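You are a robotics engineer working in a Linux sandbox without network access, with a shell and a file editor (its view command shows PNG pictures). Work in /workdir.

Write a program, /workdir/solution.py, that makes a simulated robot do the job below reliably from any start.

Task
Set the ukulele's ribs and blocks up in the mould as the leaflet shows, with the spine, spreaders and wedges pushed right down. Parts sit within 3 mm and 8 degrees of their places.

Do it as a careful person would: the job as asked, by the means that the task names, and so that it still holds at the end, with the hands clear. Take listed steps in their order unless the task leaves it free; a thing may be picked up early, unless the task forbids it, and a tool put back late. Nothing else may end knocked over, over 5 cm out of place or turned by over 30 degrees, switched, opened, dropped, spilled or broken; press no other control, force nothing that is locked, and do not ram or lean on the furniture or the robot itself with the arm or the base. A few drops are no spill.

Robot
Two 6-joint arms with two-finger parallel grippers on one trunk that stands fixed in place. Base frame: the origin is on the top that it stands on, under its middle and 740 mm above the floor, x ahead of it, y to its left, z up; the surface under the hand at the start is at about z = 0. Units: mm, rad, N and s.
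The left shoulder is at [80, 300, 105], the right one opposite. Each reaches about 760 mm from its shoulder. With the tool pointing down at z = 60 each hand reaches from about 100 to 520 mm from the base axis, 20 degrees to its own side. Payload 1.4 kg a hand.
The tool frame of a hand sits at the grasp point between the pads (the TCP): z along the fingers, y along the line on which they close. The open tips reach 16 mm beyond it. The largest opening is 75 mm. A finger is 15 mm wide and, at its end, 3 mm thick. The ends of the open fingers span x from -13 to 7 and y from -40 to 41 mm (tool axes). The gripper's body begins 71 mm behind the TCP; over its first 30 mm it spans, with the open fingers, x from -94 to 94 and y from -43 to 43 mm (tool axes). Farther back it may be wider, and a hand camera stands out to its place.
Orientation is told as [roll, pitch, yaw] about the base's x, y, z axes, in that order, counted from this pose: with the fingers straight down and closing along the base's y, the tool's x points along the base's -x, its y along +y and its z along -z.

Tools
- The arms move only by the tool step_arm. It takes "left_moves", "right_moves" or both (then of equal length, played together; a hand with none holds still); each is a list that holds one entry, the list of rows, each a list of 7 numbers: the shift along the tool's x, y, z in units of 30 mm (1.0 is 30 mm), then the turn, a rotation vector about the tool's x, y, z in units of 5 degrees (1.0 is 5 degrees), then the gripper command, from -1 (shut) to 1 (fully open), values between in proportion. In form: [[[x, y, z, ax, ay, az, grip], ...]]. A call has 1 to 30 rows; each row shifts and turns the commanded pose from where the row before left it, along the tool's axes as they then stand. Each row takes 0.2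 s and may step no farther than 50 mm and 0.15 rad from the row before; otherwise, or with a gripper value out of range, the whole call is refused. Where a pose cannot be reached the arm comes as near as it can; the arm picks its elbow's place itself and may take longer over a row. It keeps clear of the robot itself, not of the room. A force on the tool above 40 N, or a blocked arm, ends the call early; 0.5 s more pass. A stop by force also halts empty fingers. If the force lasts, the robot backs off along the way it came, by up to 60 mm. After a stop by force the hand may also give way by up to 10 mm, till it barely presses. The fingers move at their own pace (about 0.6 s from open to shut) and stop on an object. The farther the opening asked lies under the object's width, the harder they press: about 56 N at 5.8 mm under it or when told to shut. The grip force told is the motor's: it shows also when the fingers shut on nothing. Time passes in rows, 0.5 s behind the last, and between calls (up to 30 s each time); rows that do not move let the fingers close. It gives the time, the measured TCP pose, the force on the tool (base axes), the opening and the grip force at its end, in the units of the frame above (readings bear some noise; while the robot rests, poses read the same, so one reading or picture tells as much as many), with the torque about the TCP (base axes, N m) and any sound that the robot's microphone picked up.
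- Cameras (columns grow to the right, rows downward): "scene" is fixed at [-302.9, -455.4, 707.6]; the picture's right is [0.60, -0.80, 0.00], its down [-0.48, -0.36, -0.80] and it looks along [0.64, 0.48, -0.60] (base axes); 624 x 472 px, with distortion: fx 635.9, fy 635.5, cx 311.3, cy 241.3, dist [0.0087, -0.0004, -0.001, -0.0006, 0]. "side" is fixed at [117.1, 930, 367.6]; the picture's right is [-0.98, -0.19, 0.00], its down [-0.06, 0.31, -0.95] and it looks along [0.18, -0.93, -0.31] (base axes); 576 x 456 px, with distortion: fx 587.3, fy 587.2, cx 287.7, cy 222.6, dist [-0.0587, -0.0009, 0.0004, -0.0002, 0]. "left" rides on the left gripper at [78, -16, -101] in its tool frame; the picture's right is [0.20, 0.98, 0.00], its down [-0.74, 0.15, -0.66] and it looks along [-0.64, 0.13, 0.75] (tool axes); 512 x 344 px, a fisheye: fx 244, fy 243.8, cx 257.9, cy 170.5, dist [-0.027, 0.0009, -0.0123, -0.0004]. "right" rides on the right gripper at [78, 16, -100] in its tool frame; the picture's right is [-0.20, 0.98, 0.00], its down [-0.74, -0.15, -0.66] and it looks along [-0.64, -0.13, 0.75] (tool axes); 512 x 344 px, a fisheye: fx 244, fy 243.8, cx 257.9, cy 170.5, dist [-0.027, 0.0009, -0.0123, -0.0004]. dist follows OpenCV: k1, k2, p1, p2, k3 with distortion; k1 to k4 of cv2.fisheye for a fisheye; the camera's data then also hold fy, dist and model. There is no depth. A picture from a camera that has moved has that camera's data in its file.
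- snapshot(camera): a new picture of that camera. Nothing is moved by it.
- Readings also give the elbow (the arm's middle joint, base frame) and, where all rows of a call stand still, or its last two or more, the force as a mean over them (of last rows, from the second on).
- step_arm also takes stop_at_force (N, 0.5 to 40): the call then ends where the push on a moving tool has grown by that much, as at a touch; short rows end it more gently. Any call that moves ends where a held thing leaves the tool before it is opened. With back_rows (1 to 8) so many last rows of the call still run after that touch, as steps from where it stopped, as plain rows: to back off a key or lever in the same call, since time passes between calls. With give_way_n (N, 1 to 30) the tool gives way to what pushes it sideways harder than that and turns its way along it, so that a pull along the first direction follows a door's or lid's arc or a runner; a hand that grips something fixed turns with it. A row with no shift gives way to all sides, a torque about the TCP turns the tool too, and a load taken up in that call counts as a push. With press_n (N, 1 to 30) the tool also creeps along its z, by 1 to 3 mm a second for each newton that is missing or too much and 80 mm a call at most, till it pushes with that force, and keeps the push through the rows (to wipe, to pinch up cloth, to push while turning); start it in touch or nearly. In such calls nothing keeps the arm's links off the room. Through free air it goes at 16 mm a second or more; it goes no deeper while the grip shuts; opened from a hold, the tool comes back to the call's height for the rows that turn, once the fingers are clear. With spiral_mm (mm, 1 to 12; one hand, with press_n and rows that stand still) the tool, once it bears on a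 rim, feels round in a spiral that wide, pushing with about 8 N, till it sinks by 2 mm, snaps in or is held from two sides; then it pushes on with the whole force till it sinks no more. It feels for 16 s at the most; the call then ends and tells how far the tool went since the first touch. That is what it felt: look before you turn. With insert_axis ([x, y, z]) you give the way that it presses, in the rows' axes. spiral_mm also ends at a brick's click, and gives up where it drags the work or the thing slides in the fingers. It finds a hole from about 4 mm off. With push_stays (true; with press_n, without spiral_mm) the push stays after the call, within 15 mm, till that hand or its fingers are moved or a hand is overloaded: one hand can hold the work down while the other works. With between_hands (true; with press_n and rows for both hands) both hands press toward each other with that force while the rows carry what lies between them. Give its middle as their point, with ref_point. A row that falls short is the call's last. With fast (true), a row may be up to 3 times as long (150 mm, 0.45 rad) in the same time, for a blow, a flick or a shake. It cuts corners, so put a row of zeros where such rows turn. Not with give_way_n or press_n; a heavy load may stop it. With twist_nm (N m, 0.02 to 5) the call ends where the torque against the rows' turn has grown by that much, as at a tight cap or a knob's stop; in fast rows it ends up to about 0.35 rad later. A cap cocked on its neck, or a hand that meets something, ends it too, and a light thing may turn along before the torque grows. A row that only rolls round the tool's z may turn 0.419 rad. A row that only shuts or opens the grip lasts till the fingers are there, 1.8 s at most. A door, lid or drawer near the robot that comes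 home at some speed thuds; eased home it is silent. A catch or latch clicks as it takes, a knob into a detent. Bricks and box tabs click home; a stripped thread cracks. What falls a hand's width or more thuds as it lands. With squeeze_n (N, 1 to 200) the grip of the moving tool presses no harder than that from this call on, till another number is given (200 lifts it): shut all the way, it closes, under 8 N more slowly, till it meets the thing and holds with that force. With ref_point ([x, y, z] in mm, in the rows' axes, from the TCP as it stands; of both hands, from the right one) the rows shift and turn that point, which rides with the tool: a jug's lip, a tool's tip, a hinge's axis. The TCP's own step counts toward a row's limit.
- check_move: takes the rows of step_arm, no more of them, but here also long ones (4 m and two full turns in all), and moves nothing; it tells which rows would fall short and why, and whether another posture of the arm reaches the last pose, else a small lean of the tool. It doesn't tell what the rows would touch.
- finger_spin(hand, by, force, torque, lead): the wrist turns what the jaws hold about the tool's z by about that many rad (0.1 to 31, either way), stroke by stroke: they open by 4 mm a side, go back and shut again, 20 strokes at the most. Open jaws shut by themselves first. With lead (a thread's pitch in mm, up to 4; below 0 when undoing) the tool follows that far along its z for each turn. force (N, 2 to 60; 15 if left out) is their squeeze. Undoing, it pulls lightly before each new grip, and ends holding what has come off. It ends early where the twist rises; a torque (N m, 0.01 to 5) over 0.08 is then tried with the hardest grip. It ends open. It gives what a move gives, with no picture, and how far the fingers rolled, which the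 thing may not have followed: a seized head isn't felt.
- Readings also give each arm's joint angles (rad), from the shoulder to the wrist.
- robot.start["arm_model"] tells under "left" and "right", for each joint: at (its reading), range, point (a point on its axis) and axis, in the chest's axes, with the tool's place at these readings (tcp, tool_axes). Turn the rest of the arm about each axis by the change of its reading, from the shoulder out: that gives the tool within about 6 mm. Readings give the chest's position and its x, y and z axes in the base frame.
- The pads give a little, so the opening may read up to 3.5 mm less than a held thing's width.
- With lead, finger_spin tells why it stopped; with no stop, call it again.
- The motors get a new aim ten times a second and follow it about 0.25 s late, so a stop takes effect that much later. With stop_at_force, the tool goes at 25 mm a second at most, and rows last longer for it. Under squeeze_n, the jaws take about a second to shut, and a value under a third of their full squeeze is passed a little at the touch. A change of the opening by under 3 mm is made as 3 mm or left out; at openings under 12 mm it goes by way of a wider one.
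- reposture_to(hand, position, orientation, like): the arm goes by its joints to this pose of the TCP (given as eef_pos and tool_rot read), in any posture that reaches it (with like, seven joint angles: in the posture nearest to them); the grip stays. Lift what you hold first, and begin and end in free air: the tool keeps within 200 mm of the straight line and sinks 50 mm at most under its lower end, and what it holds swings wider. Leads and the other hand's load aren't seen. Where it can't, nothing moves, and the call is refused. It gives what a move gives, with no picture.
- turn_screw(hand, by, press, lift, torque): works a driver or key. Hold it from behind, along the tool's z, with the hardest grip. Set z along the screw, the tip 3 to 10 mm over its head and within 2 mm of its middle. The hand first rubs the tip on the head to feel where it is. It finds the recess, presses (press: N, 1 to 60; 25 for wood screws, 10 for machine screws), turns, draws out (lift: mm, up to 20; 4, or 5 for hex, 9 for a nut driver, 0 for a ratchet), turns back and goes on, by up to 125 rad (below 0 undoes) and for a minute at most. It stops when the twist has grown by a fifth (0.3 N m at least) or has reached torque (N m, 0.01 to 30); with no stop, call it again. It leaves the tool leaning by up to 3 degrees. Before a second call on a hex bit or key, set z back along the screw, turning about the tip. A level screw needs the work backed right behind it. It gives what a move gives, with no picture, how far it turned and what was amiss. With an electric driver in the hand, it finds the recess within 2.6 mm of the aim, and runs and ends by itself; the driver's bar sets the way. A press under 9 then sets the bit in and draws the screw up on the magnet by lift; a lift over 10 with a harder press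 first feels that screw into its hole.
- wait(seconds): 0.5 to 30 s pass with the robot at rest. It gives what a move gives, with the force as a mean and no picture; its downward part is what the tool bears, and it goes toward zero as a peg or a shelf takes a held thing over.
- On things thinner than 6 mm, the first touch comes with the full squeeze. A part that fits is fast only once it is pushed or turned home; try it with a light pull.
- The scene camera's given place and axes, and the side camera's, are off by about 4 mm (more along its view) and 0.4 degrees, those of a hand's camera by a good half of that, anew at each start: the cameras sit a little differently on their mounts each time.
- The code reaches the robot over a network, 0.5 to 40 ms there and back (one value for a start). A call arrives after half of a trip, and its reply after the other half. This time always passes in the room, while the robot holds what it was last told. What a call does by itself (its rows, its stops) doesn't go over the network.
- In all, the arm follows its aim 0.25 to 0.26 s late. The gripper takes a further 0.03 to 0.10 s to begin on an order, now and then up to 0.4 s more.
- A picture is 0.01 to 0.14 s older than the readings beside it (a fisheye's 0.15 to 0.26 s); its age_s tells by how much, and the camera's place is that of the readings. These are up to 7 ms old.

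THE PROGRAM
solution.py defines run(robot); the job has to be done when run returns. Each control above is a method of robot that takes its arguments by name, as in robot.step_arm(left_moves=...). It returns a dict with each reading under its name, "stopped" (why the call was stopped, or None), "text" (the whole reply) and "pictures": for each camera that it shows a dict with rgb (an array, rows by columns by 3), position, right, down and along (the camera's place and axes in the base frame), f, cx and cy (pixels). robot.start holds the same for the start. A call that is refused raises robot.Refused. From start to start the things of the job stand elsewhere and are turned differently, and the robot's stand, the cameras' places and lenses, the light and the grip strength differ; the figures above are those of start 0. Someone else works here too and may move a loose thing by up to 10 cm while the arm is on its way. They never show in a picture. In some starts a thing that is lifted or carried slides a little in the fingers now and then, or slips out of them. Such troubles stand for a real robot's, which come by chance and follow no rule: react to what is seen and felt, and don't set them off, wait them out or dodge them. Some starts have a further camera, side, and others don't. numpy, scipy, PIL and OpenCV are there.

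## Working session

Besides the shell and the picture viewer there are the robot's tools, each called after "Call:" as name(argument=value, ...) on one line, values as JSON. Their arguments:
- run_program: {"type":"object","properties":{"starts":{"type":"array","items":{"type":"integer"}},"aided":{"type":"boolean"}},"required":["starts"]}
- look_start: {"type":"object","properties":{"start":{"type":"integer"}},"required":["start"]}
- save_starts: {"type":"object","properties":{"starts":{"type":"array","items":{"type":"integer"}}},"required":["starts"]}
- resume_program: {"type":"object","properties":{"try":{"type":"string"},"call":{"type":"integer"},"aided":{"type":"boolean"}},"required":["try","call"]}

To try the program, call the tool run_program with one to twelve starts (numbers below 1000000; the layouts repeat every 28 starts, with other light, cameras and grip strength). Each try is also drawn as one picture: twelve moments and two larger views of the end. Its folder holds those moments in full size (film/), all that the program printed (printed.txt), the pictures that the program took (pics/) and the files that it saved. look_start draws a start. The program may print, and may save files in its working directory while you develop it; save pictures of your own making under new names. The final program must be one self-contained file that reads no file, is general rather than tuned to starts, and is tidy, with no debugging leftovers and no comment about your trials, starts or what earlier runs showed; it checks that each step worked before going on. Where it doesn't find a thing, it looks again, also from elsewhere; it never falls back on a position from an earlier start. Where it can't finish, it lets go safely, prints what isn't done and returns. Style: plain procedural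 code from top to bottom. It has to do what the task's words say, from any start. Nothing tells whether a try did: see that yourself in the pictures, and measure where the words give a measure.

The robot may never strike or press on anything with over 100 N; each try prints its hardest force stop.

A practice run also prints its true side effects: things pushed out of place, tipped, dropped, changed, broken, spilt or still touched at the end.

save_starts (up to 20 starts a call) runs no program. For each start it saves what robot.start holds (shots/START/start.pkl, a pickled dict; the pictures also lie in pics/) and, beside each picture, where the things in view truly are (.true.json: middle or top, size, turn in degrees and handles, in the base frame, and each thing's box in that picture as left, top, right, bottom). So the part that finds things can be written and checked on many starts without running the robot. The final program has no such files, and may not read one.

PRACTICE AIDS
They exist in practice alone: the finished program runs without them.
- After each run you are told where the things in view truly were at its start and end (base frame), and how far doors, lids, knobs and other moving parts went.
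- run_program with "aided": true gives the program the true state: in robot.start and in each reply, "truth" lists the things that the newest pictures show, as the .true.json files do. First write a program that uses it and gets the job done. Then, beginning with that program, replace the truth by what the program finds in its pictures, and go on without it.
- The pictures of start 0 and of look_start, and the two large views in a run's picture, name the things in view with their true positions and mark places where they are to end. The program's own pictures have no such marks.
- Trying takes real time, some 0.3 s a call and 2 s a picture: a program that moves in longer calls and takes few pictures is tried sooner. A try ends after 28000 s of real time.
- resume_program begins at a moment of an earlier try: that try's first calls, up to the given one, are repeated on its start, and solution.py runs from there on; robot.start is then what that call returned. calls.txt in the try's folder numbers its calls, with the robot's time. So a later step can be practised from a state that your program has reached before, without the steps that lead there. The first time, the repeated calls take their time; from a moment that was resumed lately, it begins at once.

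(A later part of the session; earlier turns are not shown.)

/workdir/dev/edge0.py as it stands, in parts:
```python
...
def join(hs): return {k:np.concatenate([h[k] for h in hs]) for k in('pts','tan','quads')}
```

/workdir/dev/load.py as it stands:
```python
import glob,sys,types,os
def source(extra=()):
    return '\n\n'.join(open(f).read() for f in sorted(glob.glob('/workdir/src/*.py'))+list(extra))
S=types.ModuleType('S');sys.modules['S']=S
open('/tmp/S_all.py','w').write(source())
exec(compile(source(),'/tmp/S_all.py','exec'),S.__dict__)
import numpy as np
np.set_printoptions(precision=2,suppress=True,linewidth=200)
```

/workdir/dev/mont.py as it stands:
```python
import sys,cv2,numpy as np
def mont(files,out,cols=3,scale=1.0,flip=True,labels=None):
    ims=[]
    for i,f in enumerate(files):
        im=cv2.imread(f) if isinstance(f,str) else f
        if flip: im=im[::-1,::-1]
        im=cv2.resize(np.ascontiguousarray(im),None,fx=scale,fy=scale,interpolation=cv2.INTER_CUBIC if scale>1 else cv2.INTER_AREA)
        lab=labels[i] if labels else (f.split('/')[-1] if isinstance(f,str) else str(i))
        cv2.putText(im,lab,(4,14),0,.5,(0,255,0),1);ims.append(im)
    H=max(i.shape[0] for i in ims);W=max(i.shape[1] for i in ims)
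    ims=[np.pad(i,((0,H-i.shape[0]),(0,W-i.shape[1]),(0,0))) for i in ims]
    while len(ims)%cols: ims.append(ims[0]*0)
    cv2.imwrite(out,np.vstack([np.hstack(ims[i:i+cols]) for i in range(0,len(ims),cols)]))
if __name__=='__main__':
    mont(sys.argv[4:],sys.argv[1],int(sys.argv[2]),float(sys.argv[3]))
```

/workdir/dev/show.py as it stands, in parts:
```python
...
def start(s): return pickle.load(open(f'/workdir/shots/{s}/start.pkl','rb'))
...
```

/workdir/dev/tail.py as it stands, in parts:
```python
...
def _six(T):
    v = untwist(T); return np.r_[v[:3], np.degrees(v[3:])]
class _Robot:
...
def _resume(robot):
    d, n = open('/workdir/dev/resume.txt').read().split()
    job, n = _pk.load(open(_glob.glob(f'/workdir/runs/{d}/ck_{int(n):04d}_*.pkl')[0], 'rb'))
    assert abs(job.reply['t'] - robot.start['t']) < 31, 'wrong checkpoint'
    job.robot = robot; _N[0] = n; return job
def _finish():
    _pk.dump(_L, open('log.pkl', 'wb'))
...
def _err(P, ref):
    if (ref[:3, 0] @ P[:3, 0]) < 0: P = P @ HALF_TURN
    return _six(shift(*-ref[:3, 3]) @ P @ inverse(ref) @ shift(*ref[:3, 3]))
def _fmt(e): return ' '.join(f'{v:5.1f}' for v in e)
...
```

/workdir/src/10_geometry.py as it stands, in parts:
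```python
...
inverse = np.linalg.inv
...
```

```bash
cd /workdir; cat src/30_vision.py; cat dev/tail.py dev/build.py dev/ed.py
```

```text
# ---------------------------------------------------------------------------------------------
# Vision: shapes are fitted to the edges in the pictures
# ---------------------------------------------------------------------------------------------

# Brightness, two colour differences, and a redness that pale wood and the mat lack.
CHANNELS = np.array([[0.33, 0.34, 0.33], [1.0, -1.0, 0.0], [0.0, 0.7, -0.7],
                     [1.0, -1.64, 0.68]], np.float32)
FISHEYE_RADIUS = 250
NARROWING = (4.0, 3.0, 2.0, 1.5, 1.0, 0.8)
DIRECTIONS = 12


def camera_pose(picture):
    axes = np.column_stack([picture["right"], picture["down"], picture["along"]])
    return frame(Rotation.from_matrix(axes).as_matrix(), picture["position"])


def new_view(picture, pose):
    height, width = picture["rgb"].shape[:2]
    usable = np.zeros((height, width), np.uint8)
    usable[3:-3, 3:-3] = 1
    lens = {key: picture[key] for key in ("f", "fy", "cx", "cy", "dist", "model")}
    if lens["model"] == "fisheye":
        rows, columns = np.indices(usable.shape)
        usable[np.hypot(columns - lens["cx"], rows - lens["cy"]) > FISHEYE_RADIUS] = 0
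    colours = np.ascontiguousarray(picture["rgb"].astype(np.float32) @ CHANNELS.T)
    return SimpleNamespace(colours=colours, usable=usable, lens=lens, pose=pose)


def to_pixels(lens, points):
    """Where points, given in the camera's frame, lie in its picture."""
    x, y, z = np.moveaxis(points, -1, 0)
    k = lens["dist"]
    if lens["model"] == "fisheye":
        radius = np.hypot(x, y) + 1e-9
        angle = np.arctan2(radius, z)
        square = np.minimum(angle ** 2, 1.7)
        scale = angle * np.polyval([*k[::-1], 1], square) / radius
        u, v = x * scale, y * scale
    else:
        x, y = x / np.maximum(z, 1), y / np.maximum(z, 1)
        square = np.minimum(x * x + y * y, 1.0)
        scale = np.polyval([k[4], k[1], k[0], 1], square)
        u = x * scale + 2 * k[2] * x * y + k[3] * (square + 2 * x * x)
        v = y * scale + 2 * k[3] * x * y + k[2] * (square + 2 * y * y)
    return np.stack([lens["f"] * u + lens["cx"], lens["fy"] * v + lens["cy"]], -1)


def project(view, points):
    return to_pixels(view.lens, (points - view.pose[:3, 3]) @ view.pose[:3, :3])


def at_pixels(image, pixels):
    """The image's values at the pixels; pixels outside it take those of its border."""
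    column = np.clip(np.round(pixels[..., 0]), 0, image.shape[1] - 1).astype(int)
    row = np.clip(np.round(pixels[..., 1]), 0, image.shape[0] - 1).astype(int)
    return image[row, column]


def mask_gripper(view, mount, opening):
    """Mark what the hand hides from its own camera."""
    covered = np.zeros_like(view.usable)
    for corners in gripper_pieces(opening)[:-2]:
        points = np.linspace(corners[:, None], corners, 5).reshape(-1, 3)
        pixels = to_pixels(view.lens, apply(inverse(mount), points))
        cv2.fillConvexPoly(covered, cv2.convexHull(np.round(pixels).astype(np.int32)), 1)
    rail = np.linspace([7.5, -58, -62], [7.5, 58, -62], 12)
    pixels = np.round(to_pixels(view.lens, apply(inverse(mount), rail))).astype(np.int32)
    cv2.fillPoly(covered, [np.vstack([pixels, pixels[[-1, 0]] + [0, 300]]).astype(np.int32)], 1)
    view.usable[cv2.dilate(covered, np.ones((7, 7), np.uint8)) > 0] = 0


def hidden(points, eye, faces):
    """Which points lie behind one of the faces, or far behind one and just beside it."""
    corners, rays = (faces - eye).astype(np.float32), (points - eye).astype(np.float32)
    normals = unit(np.cross(corners[:, 2] - corners[:, 0], corners[:, 3] - corners[:, 1]))
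    distance = (normals * corners[:, 0]).sum(1)
    facing = np.sign(distance)[:, None]
    depth = rays @ (normals * facing).T - np.abs(distance)
    behind, margin, rays = depth > 0.3, np.float32(-0.011) * (depth > 7), unit(rays)
    for k in range(4):
        behind &= rays @ (unit(np.cross(corners[:, k], corners[:, k - 3])) * facing).T >= margin
    middles = unit(unit(corners).mean(1))
    behind &= rays @ middles.T > (unit(corners) * middles[:, None]).sum(-1).min(1) - 0.002
    return behind.any(1)


def visible_edges(view, shape, pose, blockers):
    """The indices of the shape's edge points that the view can show."""
    points, eye = apply(pose, shape.points), view.pose[:3, 3]
    facing = np.einsum("ijk,ik->ij", shape.red_side @ pose[:3, :3].T, points - eye)
    index = np.flatnonzero((at_pixels(view.usable, project(view, points)) > 0)
                           & (facing[:, 0] * facing[:, 1] <= 0))
    faces = np.vstack([apply(pose, shape.faces), *blockers])
    return index[~hidden(points[index], eye, faces)]


def match_edges(view, shape, pose, index, sigma):
    """For edge points: their pixels, normals, the offset and weight of the edge found there,
    and how many pixels each stands for (at most one)."""
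    points = apply(pose, shape.points[index])
    pixels = project(view, points)
    tangents = project(view, points + shape.tangents[index] @ pose[:3, :3].T) - pixels
    share = np.minimum(1, norm(tangents, axis=1))
    tangents = unit(tangents)
    normals = tangents[:, ::-1] * [1, -1]
    reach = max(3, 2.5 * sigma) + 1
    offsets = np.arange(-reach, reach + 0.1, 0.5)
    spots = pixels[:, None] + offsets[:, None] * normals[:, None]
    left, middle, right = (
        cv2.remap(view.colours, (spots + aside * tangents[:, None]).astype(np.float32), None,
                  cv2.INTER_CUBIC, borderMode=cv2.BORDER_REPLICATE) for aside in (-1.2, 0, 1.2))
    profile = (left + middle + right) / 3
    slope, lengthwise = profile[:, 2:] - profile[:, :-2], (right - left)[:, 2:-2] / 2.4
    inward = project(view, points + shape.red_side[index].sum(1) @ pose[:3, :3].T) - pixels
    red = shape.red_side[index].any((1, 2))[:, None]
    reddening = np.maximum(0, 2 * slope[..., 3] * np.sign((inward * normals).sum(1))[:, None])
    slope = np.where(red, reddening, norm(slope[..., :3], axis=-1))
    lengthwise = np.where(red, 2 * lengthwise[..., 3], norm(lengthwise[..., :3], axis=-1))
    before, peak, after = slope[:, :-2], slope[:, 1:-1], slope[:, 2:]
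    places = offsets[2:-2] + 0.25 * (before - after) / np.minimum(before - 2 * peak + after, -1e-6)
    faint = 0.04 * (np.abs(profile[:, 2:-2, 0]) + 25)
    weights = peak ** 2 / (peak ** 2 + faint ** 2 + 12 * lengthwise ** 2)
    weights *= np.exp(-0.5 * np.minimum((places / sigma) ** 2, 50))
    weights *= (peak >= before) & (peak > after)
    best = (np.arange(len(index)), weights.argmax(1))
    return pixels, normals, np.where(weights[best] > 0, places[best], 0), weights[best], share


def fit(views, shape, expected, spread, pivot=None, blockers=(), sigmas=NARROWING, first=None):
    """Fit a shape's pose to the views.

    It may differ from the expected pose by about spread (three shifts and three turns, or the
    root of their covariance) along the axes of pivot. The result has the pose, its covariance,
    the number of edge points in view, and as its quality the share of them that lie on an edge.
    """
    pivot = expected if pivot is None else pivot
    spread = np.diag(spread) if np.ndim(spread) == 1 else spread
    pose, local = expected if first is None else first, inverse(pivot) @ expected
    scaled = np.linalg.pinv(spread) @ untwist(inverse(pivot) @ pose @ inverse(local))
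    for round_, sigma in enumerate(sigmas):
        if round_ % 3 == 0:
            shown = [visible_edges(view, shape, pose, blockers) for view in views]
        normal, gradient, found, count = np.eye(6), -scaled, 0.0, 0.0
        for view, index in zip(views, shown):
            if len(index) == 0:
                continue
            pixels, normals, offsets, weights, share = match_edges(view, shape, pose, index, sigma)
            points = apply(pose, shape.points[index])
            moved = project(view, points + 0.1 * pivot[:3, :3].T[:, None]) - pixels
            by_shift = (moved * normals).sum(-1).T / 0.1
            levers = apply(inverse(pivot), points)
            slope = np.hstack([by_shift, np.cross(levers, by_shift)]) @ spread
            trust = weights * share / (1 + sigma ** 2)
            normal += slope.T @ (slope * trust[:, None])
            gradient += slope.T @ (trust * offsets)
            found, count = found + weights @ share, count + share.sum()
        scaled = scaled + np.linalg.solve(normal, gradient)
        pose = pivot @ twist(spread @ scaled) @ local
    return SimpleNamespace(pose=pose, quality=found / (count + 5), count=count,
                           covariance=spread @ inverse(normal) @ spread.T, surprise=norm(scaled))


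def edge_maps(colours, usable, blur):
    """For each of the directions, how much of an edge runs that way at each pixel."""
    smooth = cv2.GaussianBlur(colours[..., :3], (0, 0), 0.8)
    gain = 100 / 8 / (smooth[..., 0] + 25)
    dx, dy = (cv2.Sobel(smooth, -1, *order) for order in ((1, 0), (0, 1)))
    xx, xy, yy = ((a * b).sum(-1) * gain ** 2 for a, b in ((dx, dx), (dx, dy), (dy, dy)))
    strength = (xx + yy) / (xx + yy + 12) * usable
    xx, xy, yy = (value / (xx + yy + 1e-3) for value in (xx, xy, yy))
    maps = []
    for angle in np.arange(DIRECTIONS) * np.pi / DIRECTIONS:
        sine, cosine = float(np.sin(angle)), float(np.cos(angle))
        across = np.square(sine ** 2 * xx - 2 * sine * cosine * xy + cosine ** 2 * yy)
        response = cv2.dilate(across * across * across * strength, np.ones((3, 3), np.uint8))
        maps.append(cv2.GaussianBlur(response, (0, 0), blur))
    return np.array(maps)


def direction_bins(tangents):
    angle = np.arctan2(tangents[..., 1], tangents[..., 0])
    return np.round(angle / np.pi * DIRECTIONS).astype(int) % DIRECTIONS


def likeliest_poses(view, shape, expected, spread, pivot, blockers=(), count=3):
    """Out of many poses within the spread, the few that put most of the shape on edges."""
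    maps = np.moveaxis(edge_maps(view.colours, view.usable, 2.0), 0, -1)
    index = visible_edges(view, shape, expected, blockers)
    index = index[::len(index) // 150 + 1]
    spread = np.diag(spread) if np.ndim(spread) == 1 else spread
    points = apply(inverse(pivot) @ expected, shape.points[index])
    ahead = apply(expected, shape.points[index] + shape.tangents[index])
    bins = direction_bins(project(view, ahead) - project(view, apply(pivot, points)))
    chance, kept = np.random.default_rng(0), np.zeros((1, 6))
    for width in (1.3, 0.5, 0.25, 0.12):
        draws = np.resize(kept, (2500, 6)) + width * chance.normal(size=(2500, 6))
        poses = inverse(view.pose) @ pivot @ twist(draws @ spread.T)
        responses = at_pixels(maps, to_pixels(view.lens, apply(poses, points)))
        scores = responses[:, np.arange(len(bins)), bins].sum(1) - 0.1 * (draws ** 2).sum(1)
        kept = draws[np.argsort(-scores)[:40]]
    return pivot @ twist(kept[:count * 5:5] @ spread.T) @ inverse(pivot) @ expected


def fit_widely(view, shape, expected, spread, pivot, blockers=(), good=0.6):
    """Fit a shape; where it does not lock on at once, search the whole spread first."""
    best = fit([view], shape, expected, spread, pivot, blockers)
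    if best.quality < good and best.count > 10:
        for first in likeliest_poses(view, shape, expected, spread, pivot, blockers):
            found = fit([view], shape, expected, spread, pivot, blockers, (5, 4, *NARROWING), first)
            best = max(best, found, key=lambda result: result.quality)
    return best


def uncovered(view, faces):
    """The view's usable pixels, without those that show one of the faces."""
    usable = view.usable.copy()
    corners = np.linspace(faces, np.roll(faces, -1, 1), 6, False, axis=2).reshape(len(faces), -1, 3)
    ahead = (unit(corners - view.pose[:3, 3]) @ view.pose[:3, Z]).min(1) > -0.1
    for outline in np.round(project(view, corners[ahead])).astype(np.int32):
        cv2.fillPoly(usable, [outline], 0)
    return cv2.erode(usable, np.ones((5, 5), np.uint8))


def plan_edges(views, z, area, known=()):
    """Edge maps, 3 mm a cell, of the plane at height z as the views show it beside the known."""
    low, high = area
    xs, ys = (np.arange(a, b, 1.5) for a, b in zip(low, low + (high - low) // 3 * 3 - 0.1))
    grid = np.stack(np.broadcast_arrays(xs, ys[:, None], z), -1).astype(np.float32)
    total, seen = 0, 0
    for view in views:
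        pixels = project(view, grid).astype(np.float32)
        usable = uncovered(view, np.vstack(known)) if len(known) else view.usable
        usable = at_pixels(usable, pixels)
        steep = np.clip(3 * unit(view.pose[:3, 3] - grid[::2, ::2])[..., Z] - 1, 0, 1)
        weight = (usable[::2, ::2] * steep).astype(np.float32)
        colours = cv2.remap(view.colours, pixels, None, cv2.INTER_LINEAR)
        total, seen = total + weight * edge_maps(colours, usable, 1.2)[:, ::2, ::2], seen + weight
    return (total + 0.1) / (seen + 1)


def search_plan(layers, low, count):
    """The likeliest poses on the table of a shape; a layer has edge maps and their outline."""
    samples = []
    for maps, outline in layers:
        size = sum(norm(np.diff(line, axis=0), axis=1).sum() for line in outline)
        pieces = [along(line, min(size / 50, norm(np.ptp(line, axis=0)) / 4)) for line in outline]
        samples.append((maps, *(np.vstack(half) for half in zip(*pieces))))
    radius = max(norm(points[:, :2], axis=1).max() for _, points, _ in samples)
    margin = int(radius / 3) + 2
    samples = [(np.pad(maps, ((0, 0), (margin, margin), (margin, margin))), *rest)
               for maps, *rest in samples]
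    height, width = layers[0][0].shape[1:]
    best, best_yaw = np.zeros((2, height, width), np.float32)
    for yaw in np.arange(0, 2 * np.pi, min(0.13, 4 / radius)):
        turn, score = spin(Z, yaw), np.zeros_like(best)
        for maps, points, tangents in samples:
            cells = np.round(apply(turn, points) / 3).astype(int) + margin
            for (column, row, _), k in zip(cells, direction_bins(apply(turn, tangents))):
                score += maps[k, row:row + height, column:column + width]
        best_yaw[score > best] = yaw
        best = np.maximum(best, score)
    poses = []
    for _ in range(count):
        row, column = np.unravel_index(best.argmax(), best.shape)
        poses.append(shift(*(low + 3 * np.array([column, row]))) @ spin(Z, best_yaw[row, column]))
        cv2.circle(best, (int(column), int(row)), 4, 0, -1)
    return poses
# ---- development tail: logging and checkpoints (never part of the final program) ----
import pickle as _pk, time as _time, os as _os, sys as _sys, glob as _glob, traceback as _tb
np.set_printoptions(precision=2, suppress=True, linewidth=200)
_L = dict(views=[], moves=[], notes=[]); _N = [0]; _J = [None]
def _six(T):
    v = untwist(T); return np.r_[v[:3], np.degrees(v[3:])]
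class _Robot:
    def __init__(s, r): s._r = r; s.start = r.start; s.Refused = r.Refused; s.truth = r.start.get('truth')
    def __getattr__(s, k):
        f = getattr(s._r, k)
        def g(**kw):
            out = f(**kw); _N[0] += 1
            if 'truth' in out: s.truth = out['truth']
            if out.get('stopped'): print(f'   [{_N[0]}] STOP', out['stopped'][:230])
            if 'sound' in out.get('text', '') or 'microphone' in out.get('text', ''): print(f'   [{_N[0]}] SOUND', [l for l in out['text'].split('\n') if 'sound' in l or 'microphone' in l])
            if 'out of reach' in out.get('text', '') or 'short' in out.get('text', '')[:300]: print(f'   [{_N[0]}] REACH', out['text'][:200].replace('\n', ' '))
            return out
        return g
def _state(job): return [(t.name, None if t.pose is None else t.pose.copy()) for t in job.things]
_send = send
def send(job, arm, commands, **o):
    q0 = arm.joints; _J[0] = job
    _send(job, arm, commands, **o); r = job.reply; h = arm.name
    _L['moves'].append(dict(n=_N[0], arm=h, cmd=np.array(commands[-1]), q0=q0, q=arm.joints, F=r[h + '_wrist_force'], M=r[h + '_wrist_torque'], op=arm.opening, t=r['t'], stop=r['stopped'], tool=where_is(arm), rows=len(commands)))
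_look = look
def look(job, arm):
    pred = where_is(arm); v = _look(job, arm)
    _L['views'].append(dict(n=_N[0], arm=arm.name, lens=v.lens, pose=v.pose, tool=v.tool, pred=pred, mount=arm.mount, opening=arm.opening, fixed=v.fixed, quality=v.quality, count=v.count, things=_state(job), held=arm.held and arm.held.name, in_hand=arm.in_hand, q=arm.joints, slack=arm.slack, truth=job.robot.truth, base=arm.base @ twist(arm.errors[0])))
    v.n = _N[0]
    if _VERBOSE: print(f'   [{_N[0]}] look {arm.name} q={v.quality:.2f} n={v.count:.0f} {"fixed" if v.fixed else "FREE"}', _six(inverse(pred) @ v.tool))
    return v
def _checkpoint(job, tag):
    r = job.robot; job.robot = None
    _pk.dump((job, _N[0]), open(f'ck_{_N[0]:04d}_{tag.replace(" ", "_")}.pkl', 'wb')); job.robot = r
    print(f'== checkpoint call {_N[0]} t={job.reply["t"]} {tag}')
def _resume(robot):
    d, n = open('/workdir/dev/resume.txt').read().split()
    job, n = _pk.load(open(_glob.glob(f'/workdir/runs/{d}/ck_{int(n):04d}_*.pkl')[0], 'rb'))
    assert abs(job.reply['t'] - robot.start['t']) < 31, 'wrong checkpoint'
    job.robot = robot; _N[0] = n; return job
def _finish():
    _pk.dump(_L, open('log.pkl', 'wb'))
_VERBOSE = True

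def _err(P, ref):
    if (ref[:3, 0] @ P[:3, 0]) < 0: P = P @ HALF_TURN
    return _six(shift(*-ref[:3, 3]) @ P @ inverse(ref) @ shift(*ref[:3, 3]))
def _fmt(e): return ' '.join(f'{v:5.1f}' for v in e)
def _pos(job, arm, tag, ref=None, probe=False):
    v = look(job, arm); p = arm.held; ref = p.goal if ref is None else ref; e = _err(p.pose, ref); x = ''
    if probe:
        f = fit([v], p.shape, p.pose, SLIPPED_GRIP, v.tool, blockers(job, p)); x = f' | free {_fmt(_err(f.pose, ref))} q{f.quality:.2f} n{f.count:.0f}'
    print(f' [{_N[0]}] {tag:9s}{_fmt(e)} q{v.quality:.2f}{"" if v.fixed else "FREE"} F{np.array(job.reply[arm.name + "_wrist_force"]).round().astype(int)}{x}')
    return e
import sys,glob
s='\n\n'.join(open(f).read() for f in sorted(glob.glob('/workdir/src/*.py'))+['/workdir/dev/'+a+'.py' for a in sys.argv[1:]])
compile(s,'solution.py','exec');open('/workdir/solution.py','w').write(s);print(len(s.split('\n')),'lines')
import builtins,dis,types
ns={};exec(compile(s,'solution.py','exec'),ns)
def walk(c):
    for i in dis.get_instructions(c):
        if i.opname=='LOAD_GLOBAL' and i.argval not in ns and not hasattr(builtins,i.argval):print('UNDEFINED',i.argval,'in',c.co_name)
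    for k in c.co_consts:
        if isinstance(k,types.CodeType):walk(k)
walk(compile(s,'solution.py','exec'))
for f in sorted(glob.glob('/workdir/src/*.py')):
    for n,l in enumerate(open(f)):
        if len(l)>101:print('LONG',f[13:],n+1)
def sub(p,old,new):
    p='/workdir/src/'+p;s=open(p).read();assert s.count(old)==1,(s.count(old),old);open(p,'w').write(s.replace(old,new))
def cut(p,a,b,new):
    p='/workdir/src/'+p;s=open(p).read();i=s.index(a);j=s.index(b,i) if b else len(s);open(p,'w').write(s[:i]+new+s[j:])
```

View /workdir/start0/pics/000_scene.png

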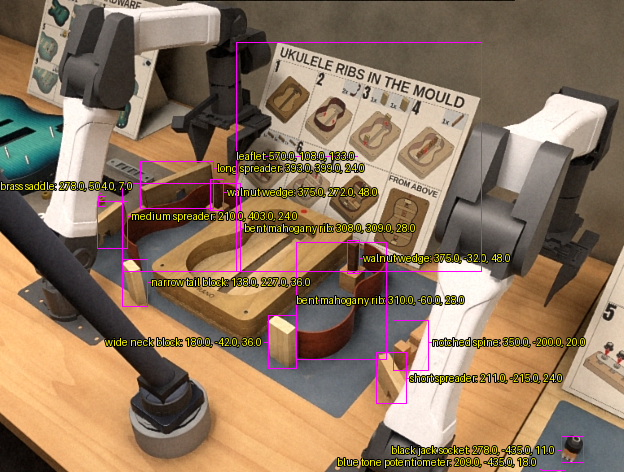

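```bash
cd /workdir; cat dev/show.py; ls v
```

```text
import load
from S import *
from mont import mont
import pickle,json,glob
def rgb(view):
    return np.clip(view.colours[...,:3]@np.linalg.inv(CHANNELS[:3]).T,0,255).astype(np.uint8)
def draw(view,items,s=2,crop=None,blockers=None,flip=True,mask=False):
    """items: (shape,pose)"""
    im=rgb(view)[...,::-1].copy()
    if mask: im[view.usable==0]=im[view.usable==0]//2+np.array([60,0,60],np.uint8)
    im=cv2.resize(im,None,fx=s,fy=s,interpolation=cv2.INTER_CUBIC)
    B=[apply(T,h.faces) for h,T in items] if blockers is None else blockers
    for h,T in items:
        i=visible_edges(view,h,T,B)
        for u in np.round((project(view,apply(T,h.points[i]))+.5)*s-.5).astype(int): cv2.circle(im,(int(u[0]),int(u[1])),1 if s>2 else 0,(255,255,0),-1)
    if flip and view.lens['model']=='fisheye': im=im[::-1,::-1]
    if crop: im=im[int(crop[1]*s):int(crop[3]*s),int(crop[0]*s):int(crop[2]*s)]
    return np.ascontiguousarray(im)
def start(s): return pickle.load(open(f'/workdir/shots/{s}/start.pkl','rb'))
def truth(s):
    seen={}
    for f in sorted(glob.glob(f'/workdir/shots/{s%28}/pics/*.true.json')):
        for t in json.load(open(f))['things']: seen[(t['name'],tuple(t['centre']))]=t
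    return list(seen.values())
def mouldxy(s):
    w=np.array([t['centre'] for t in truth(s) if 'wedge' in t['name']]).mean(0)
    return np.array([w[0]-65,w[1],0])
def six(T):
    v=untwist(T);return np.r_[v[:3],np.degrees(v[3:])]
import os
def runlog(d): return pickle.load(open(f'/workdir/runs/{d}/log.pkl','rb'))
def logview(d,e,mask=True):
    f=picfiles(d)[e['n']]
    v=new_view(dict(e['lens'],rgb=cv2.imread(f)[...,::-1]),e['pose'])
    if mask:mask_gripper(v,e['mount'],e['opening'])
    v.fixed=e['fixed'];v.n=e['n'];v.tool=e['tool'];return v
@functools.lru_cache(None)
def picfiles(d):
    calls=[l.split() for l in open(f'/workdir/runs/{d}/calls.txt')];n=[int(c[0]) for c in calls if 'snapshot' in c[3]]
    F=sorted((f for f in glob.glob(f'/workdir/runs/{d}/pics/*.png') if int(os.path.basename(f).split('_')[0])>0),key=lambda f:int(os.path.basename(f).split('_')[0]))
    return dict(zip(n[::-1],F[::-1]))
def surveyviews(d):
    L={e['n']:e for e in runlog(d)['views']};V=[]
    for n,T,f in pickle.load(open(f'/workdir/runs/{d}/views.pkl','rb')):v=logview(d,L[n]);v.pose=T;v.fixed=f;V.append(v)
    return V,dict(L[n]['things'])
def truepose(s,key):
    t=[t for t in truth(s) if key in t['name']][0];c=np.array(t['centre'])-mouldxy(s);return shift(c[0],c[1])@spin(Z,np.radians(t['yaw']))
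def grid(ims,cols,out='/workdir/v/a.png'):
    ims=list(ims)+[ims[0]*0]*(-len(ims)%cols);cv2.imwrite(out,np.vstack([np.hstack(ims[i:i+cols]) for i in range(0,len(ims),cols)]))
@functools.lru_cache(None)
def shapes():
    P={p.name:p.shape for p in list_parts()};P.update(mould=mould_shape(),leaflet=leaflet_shape(),holder=block_shape(*HOLDER));P['wedge holder']=P['holder'];return P
def overlay(d,n,s=2,crop=None,only=None):
    e=[e for e in runlog(d)['views'] if e['n']==n][0];v=logview(d,e);H=shapes()
    its=[(H[k],T) for k,T in e['things'] if T is not None];B=[apply(T,h.faces) for h,T in its]
    if only is not None:its=[(H[k],T) for k,T in e['things'] if T is not None and any(o in k for o in only)]
    im=draw(v,its,s,crop,blockers=B);cv2.putText(im,str(n),(5,15),0,.5,(0,255,255),1);return im
a.png
b.png
m0.png
m1.png
m2.png
m3.png
m4.png
```

```bash
cd /workdir; cat > dev/full.py <<'EOF'
# ---- dev: whole run with a trace ----
_VERBOSE = False
_T = []
def _tr(*a): _T.append(f'[{_N[0]}] ' + ' '.join(str(x) for x in a))
_print = print
def print(*a): _tr('PRINT', *a); _print(f'[{_N[0]}]', *a)
def _wrap(name, before=None, after=None):
    f = globals()[name]
    def g(*a, **k):
        if before: before(*a, **k)
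        r = f(*a, **k)
        if after: after(r, *a, **k)
        return r
    globals()[name] = g
def _F(job, arm): return np.array(job.reply[arm.name + '_wrist_force']).round().astype(int)
def _plan(r, job, part):
    h = (r.target @ r.hold); tilt = np.degrees(np.arccos(-h[2, 2]))
    _tr('PLAN', part.name, r.arm.name, f'cost {r.cost:.1f} tilt {tilt:.0f} tcp', r.hold[:3, 3].round(1), 'open', round(r.opening), 'w', round(r.width, 1), 'src', _six(r.source)[[0, 1, 5]].round(), 'tgt', _six(r.target)[[0, 1, 2, 5]].round())
_wrap('plan_move', after=_plan)
def _watch(r, job, arm):
    p = arm.held; v = _L['views'][-1]
    _tr('   watch', _fmt(_err(p.pose, p.goal)), f'q{v["quality"]:.2f}/{v["count"]:.0f}{"" if v["fixed"] else " FREE"} op{arm.opening:.1f}', _F(job, arm), 'ih', _fmt(_six(inverse(_IH[0]) @ arm.in_hand)) if _IH[0] is not None and np.abs(_IH[0] - arm.in_hand).max() > 1e-9 else '')
    _IH[0] = arm.in_hand.copy()
_IH = [None]
def _w0(job, arm): _IH[0] = arm.in_hand.copy()
_wrap('watch', _w0, _watch)
_wrap('take', after=lambda r, job, part, plan: _tr('TAKEN', part.name, 'off plan', _fmt(_six(plan.hold @ plan.arm.in_hand)), 'op', plan.arm.opening))
_wrap('pass_gate', lambda job, arm, goal, gate, aside: _tr('  gate rise', round(gate.rise, 1), 'aside', np.round(aside, 1)), lambda r, *a: _tr('  ->', 'passed' if r else 'FAILED'))
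_wrap('let_go', after=lambda r, job, arm: _tr('LETGO', f'q{r.quality:.2f}/{r.count:.0f}', _fmt(_six(r.pose))))
_wrap('check_seated', after=lambda r, job, arm, part, goal, found: _tr('SEATED', part.name, _fmt(_err(part.pose, goal)), 't', job.reply['t']))
_wrap('find_again', lambda job, thing: _tr('FIND_AGAIN', thing.name))
_wrap('find_missing', after=lambda r, job, *a: _tr('FOUND', [(t.name, None if t.pose is None else (*_six(t.pose)[[0, 1, 5]].round().astype(int).tolist(), round(float(getattr(t, 'likeness', 0)), 2))) for t in job.parts + job.holders if not t.seated]))
_wrap('install', lambda job, part: _checkpoint(job, part.name))
def _checkpoint(job, tag):
    r = job.robot; job.robot = None
    _pk.dump((job, _N[0]), open(f'ck_{_N[0]:04d}_{tag.replace(" ", "_")}.pkl', 'wb')); job.robot = r
    _tr('== checkpoint t', job.reply['t'], tag)
_run = run
def run(robot):
    robot = _Robot(robot); t0 = _time.process_time()
    try:
        if robot.start['t'] > 1:
            job = _resume(robot); _J[0] = job
            globals().update(new_job=lambda robot: job, set_out=lambda job: None)
            _f, _s = find_missing, survey
            def s1(*a): globals()['survey'] = _s
            def f1(*a): globals()['find_missing'] = _f
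            globals().update(survey=s1, find_missing=f1)
            _i = install
            globals()['install'] = lambda job, part: None if part.seated else _i(job, part)
        _run(robot)
    except Exception:
        print(_tb.format_exc())
    finally:
        _print('calls', _N[0], 'cpu', round(_time.process_time() - t0), 't', _J[0].reply['t'])
        open('trace.txt', 'w').write('\n'.join(_T) + '\n'); _finish()
EOF
python3 dev/build.py tail full; df -h /workdir | tail -1; du -sh runs
```

```text
1957 lines
/dev/vda        252G  2.8G   79G   4% /
1.1G	runs
```

Call:
run_program(starts=[3])

```text
start 3: the program ran to its end; ended at 901 s after 639 calls; force stops 0; side effects: none; picture: runs/026_start3/film.png
truly, at the start (base frame, mm): bent mahogany rib middle [351.0, -421.0, 28.0], turned -89.0 degrees; bent mahogany rib middle [360.0, -50.0, 28.0], turned 90.0 degrees; wide neck block middle [283.0, -384.0, 36.0], turned -115.0 degrees; narrow tail block middle [104.0, -100.0, 36.0], turned 137.0 degrees; notched spine middle [307.0, -558.0, 20.0], turned 7.0 degrees; long spreader middle [556.0, 35.0, 24.0], turned -173.0 degrees; short spreader middle [162.0, -469.0, 24.0], turned -20.0 degrees; medium spreader middle [200.0, 69.0, 24.0], turned -33.0 degrees; walnut wedge middle [425.0, -382.0, 48.0], turned 0.0 degrees; walnut wedge middle [425.0, -78.0, 48.0], turned 0.0 degrees; brass saddle middle [328.0, 250.0, 7.0], turned -90.0 degrees; black tailpiece middle [380.0, 190.0, 6.0], turned 0.0 degrees; silver bridge bar middle [437.0, 190.0, 6.0], turned 0.0 degrees; brass saddle middle [328.0, 202.0, 7.0], turned -90.0 degrees; brass thumb nut middle [278.0, 255.0, 5.0], turned -90.0 degrees; brass thumb nut middle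 [278.0, 206.0, 5.0], turned -90.0 degrees
truly, at the end (base frame, mm): bent mahogany rib middle [360.0, -271.0, 43.0], turned -90.0 degrees; bent mahogany rib middle [360.0, -189.0, 43.0], turned 90.0 degrees; wide neck block middle [466.0, -230.0, 46.0], turned -91.0 degrees; narrow tail block middle [253.0, -231.0, 46.0], turned 90.0 degrees; notched spine middle [358.0, -231.0, 30.0], turned 0.0 degrees; long spreader middle [300.0, -231.0, 39.0], turned 90.0 degrees; short spreader middle [232.0, -458.0, 24.0], turned 46.0 degrees; medium spreader middle [200.0, 69.0, 24.0], turned -33.0 degrees; walnut wedge middle [425.0, -382.0, 48.0], turned 0.0 degrees; walnut wedge middle [425.0, -78.0, 48.0], turned 0.0 degrees; teal bass body middle [345.0, 492.0, 33.0], turned -90.0 degrees; brass thumb nut middle [278.0, 255.0, 5.0], turned -90.0 degrees; white spacer collar middle [227.0, 198.0, 4.0], turned -90.0 degrees; brass saddle middle [328.0, 250.0, 7.0], turned -90.0 degrees; brass thumb nut middle [278.0, 206.0, 5.0], turned -90.0 degrees; brass saddle middle [328.0, 202.0, 7.0], turned -90.0 degrees
[310] Trouble with the short spreader: it does not go right down.
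[360] Trouble with the short spreader: it does not go right down.
[413] Trouble with the short spreader: it does not go right down.
[465] Trouble with the short spreader: it does not go right down.
[517] Trouble with the short spreader: it does not go right down.
[577] Trouble with the short spreader: it did not stay in its place.
[628] Trouble with the short spreader: it does not go right down.
[638] Stopping: the short spreader could not be set in its place.
[639] Not done: short spreader, medium spreader, neck wedge, tail wedge
calls 639 cpu 98 t 901.1
```

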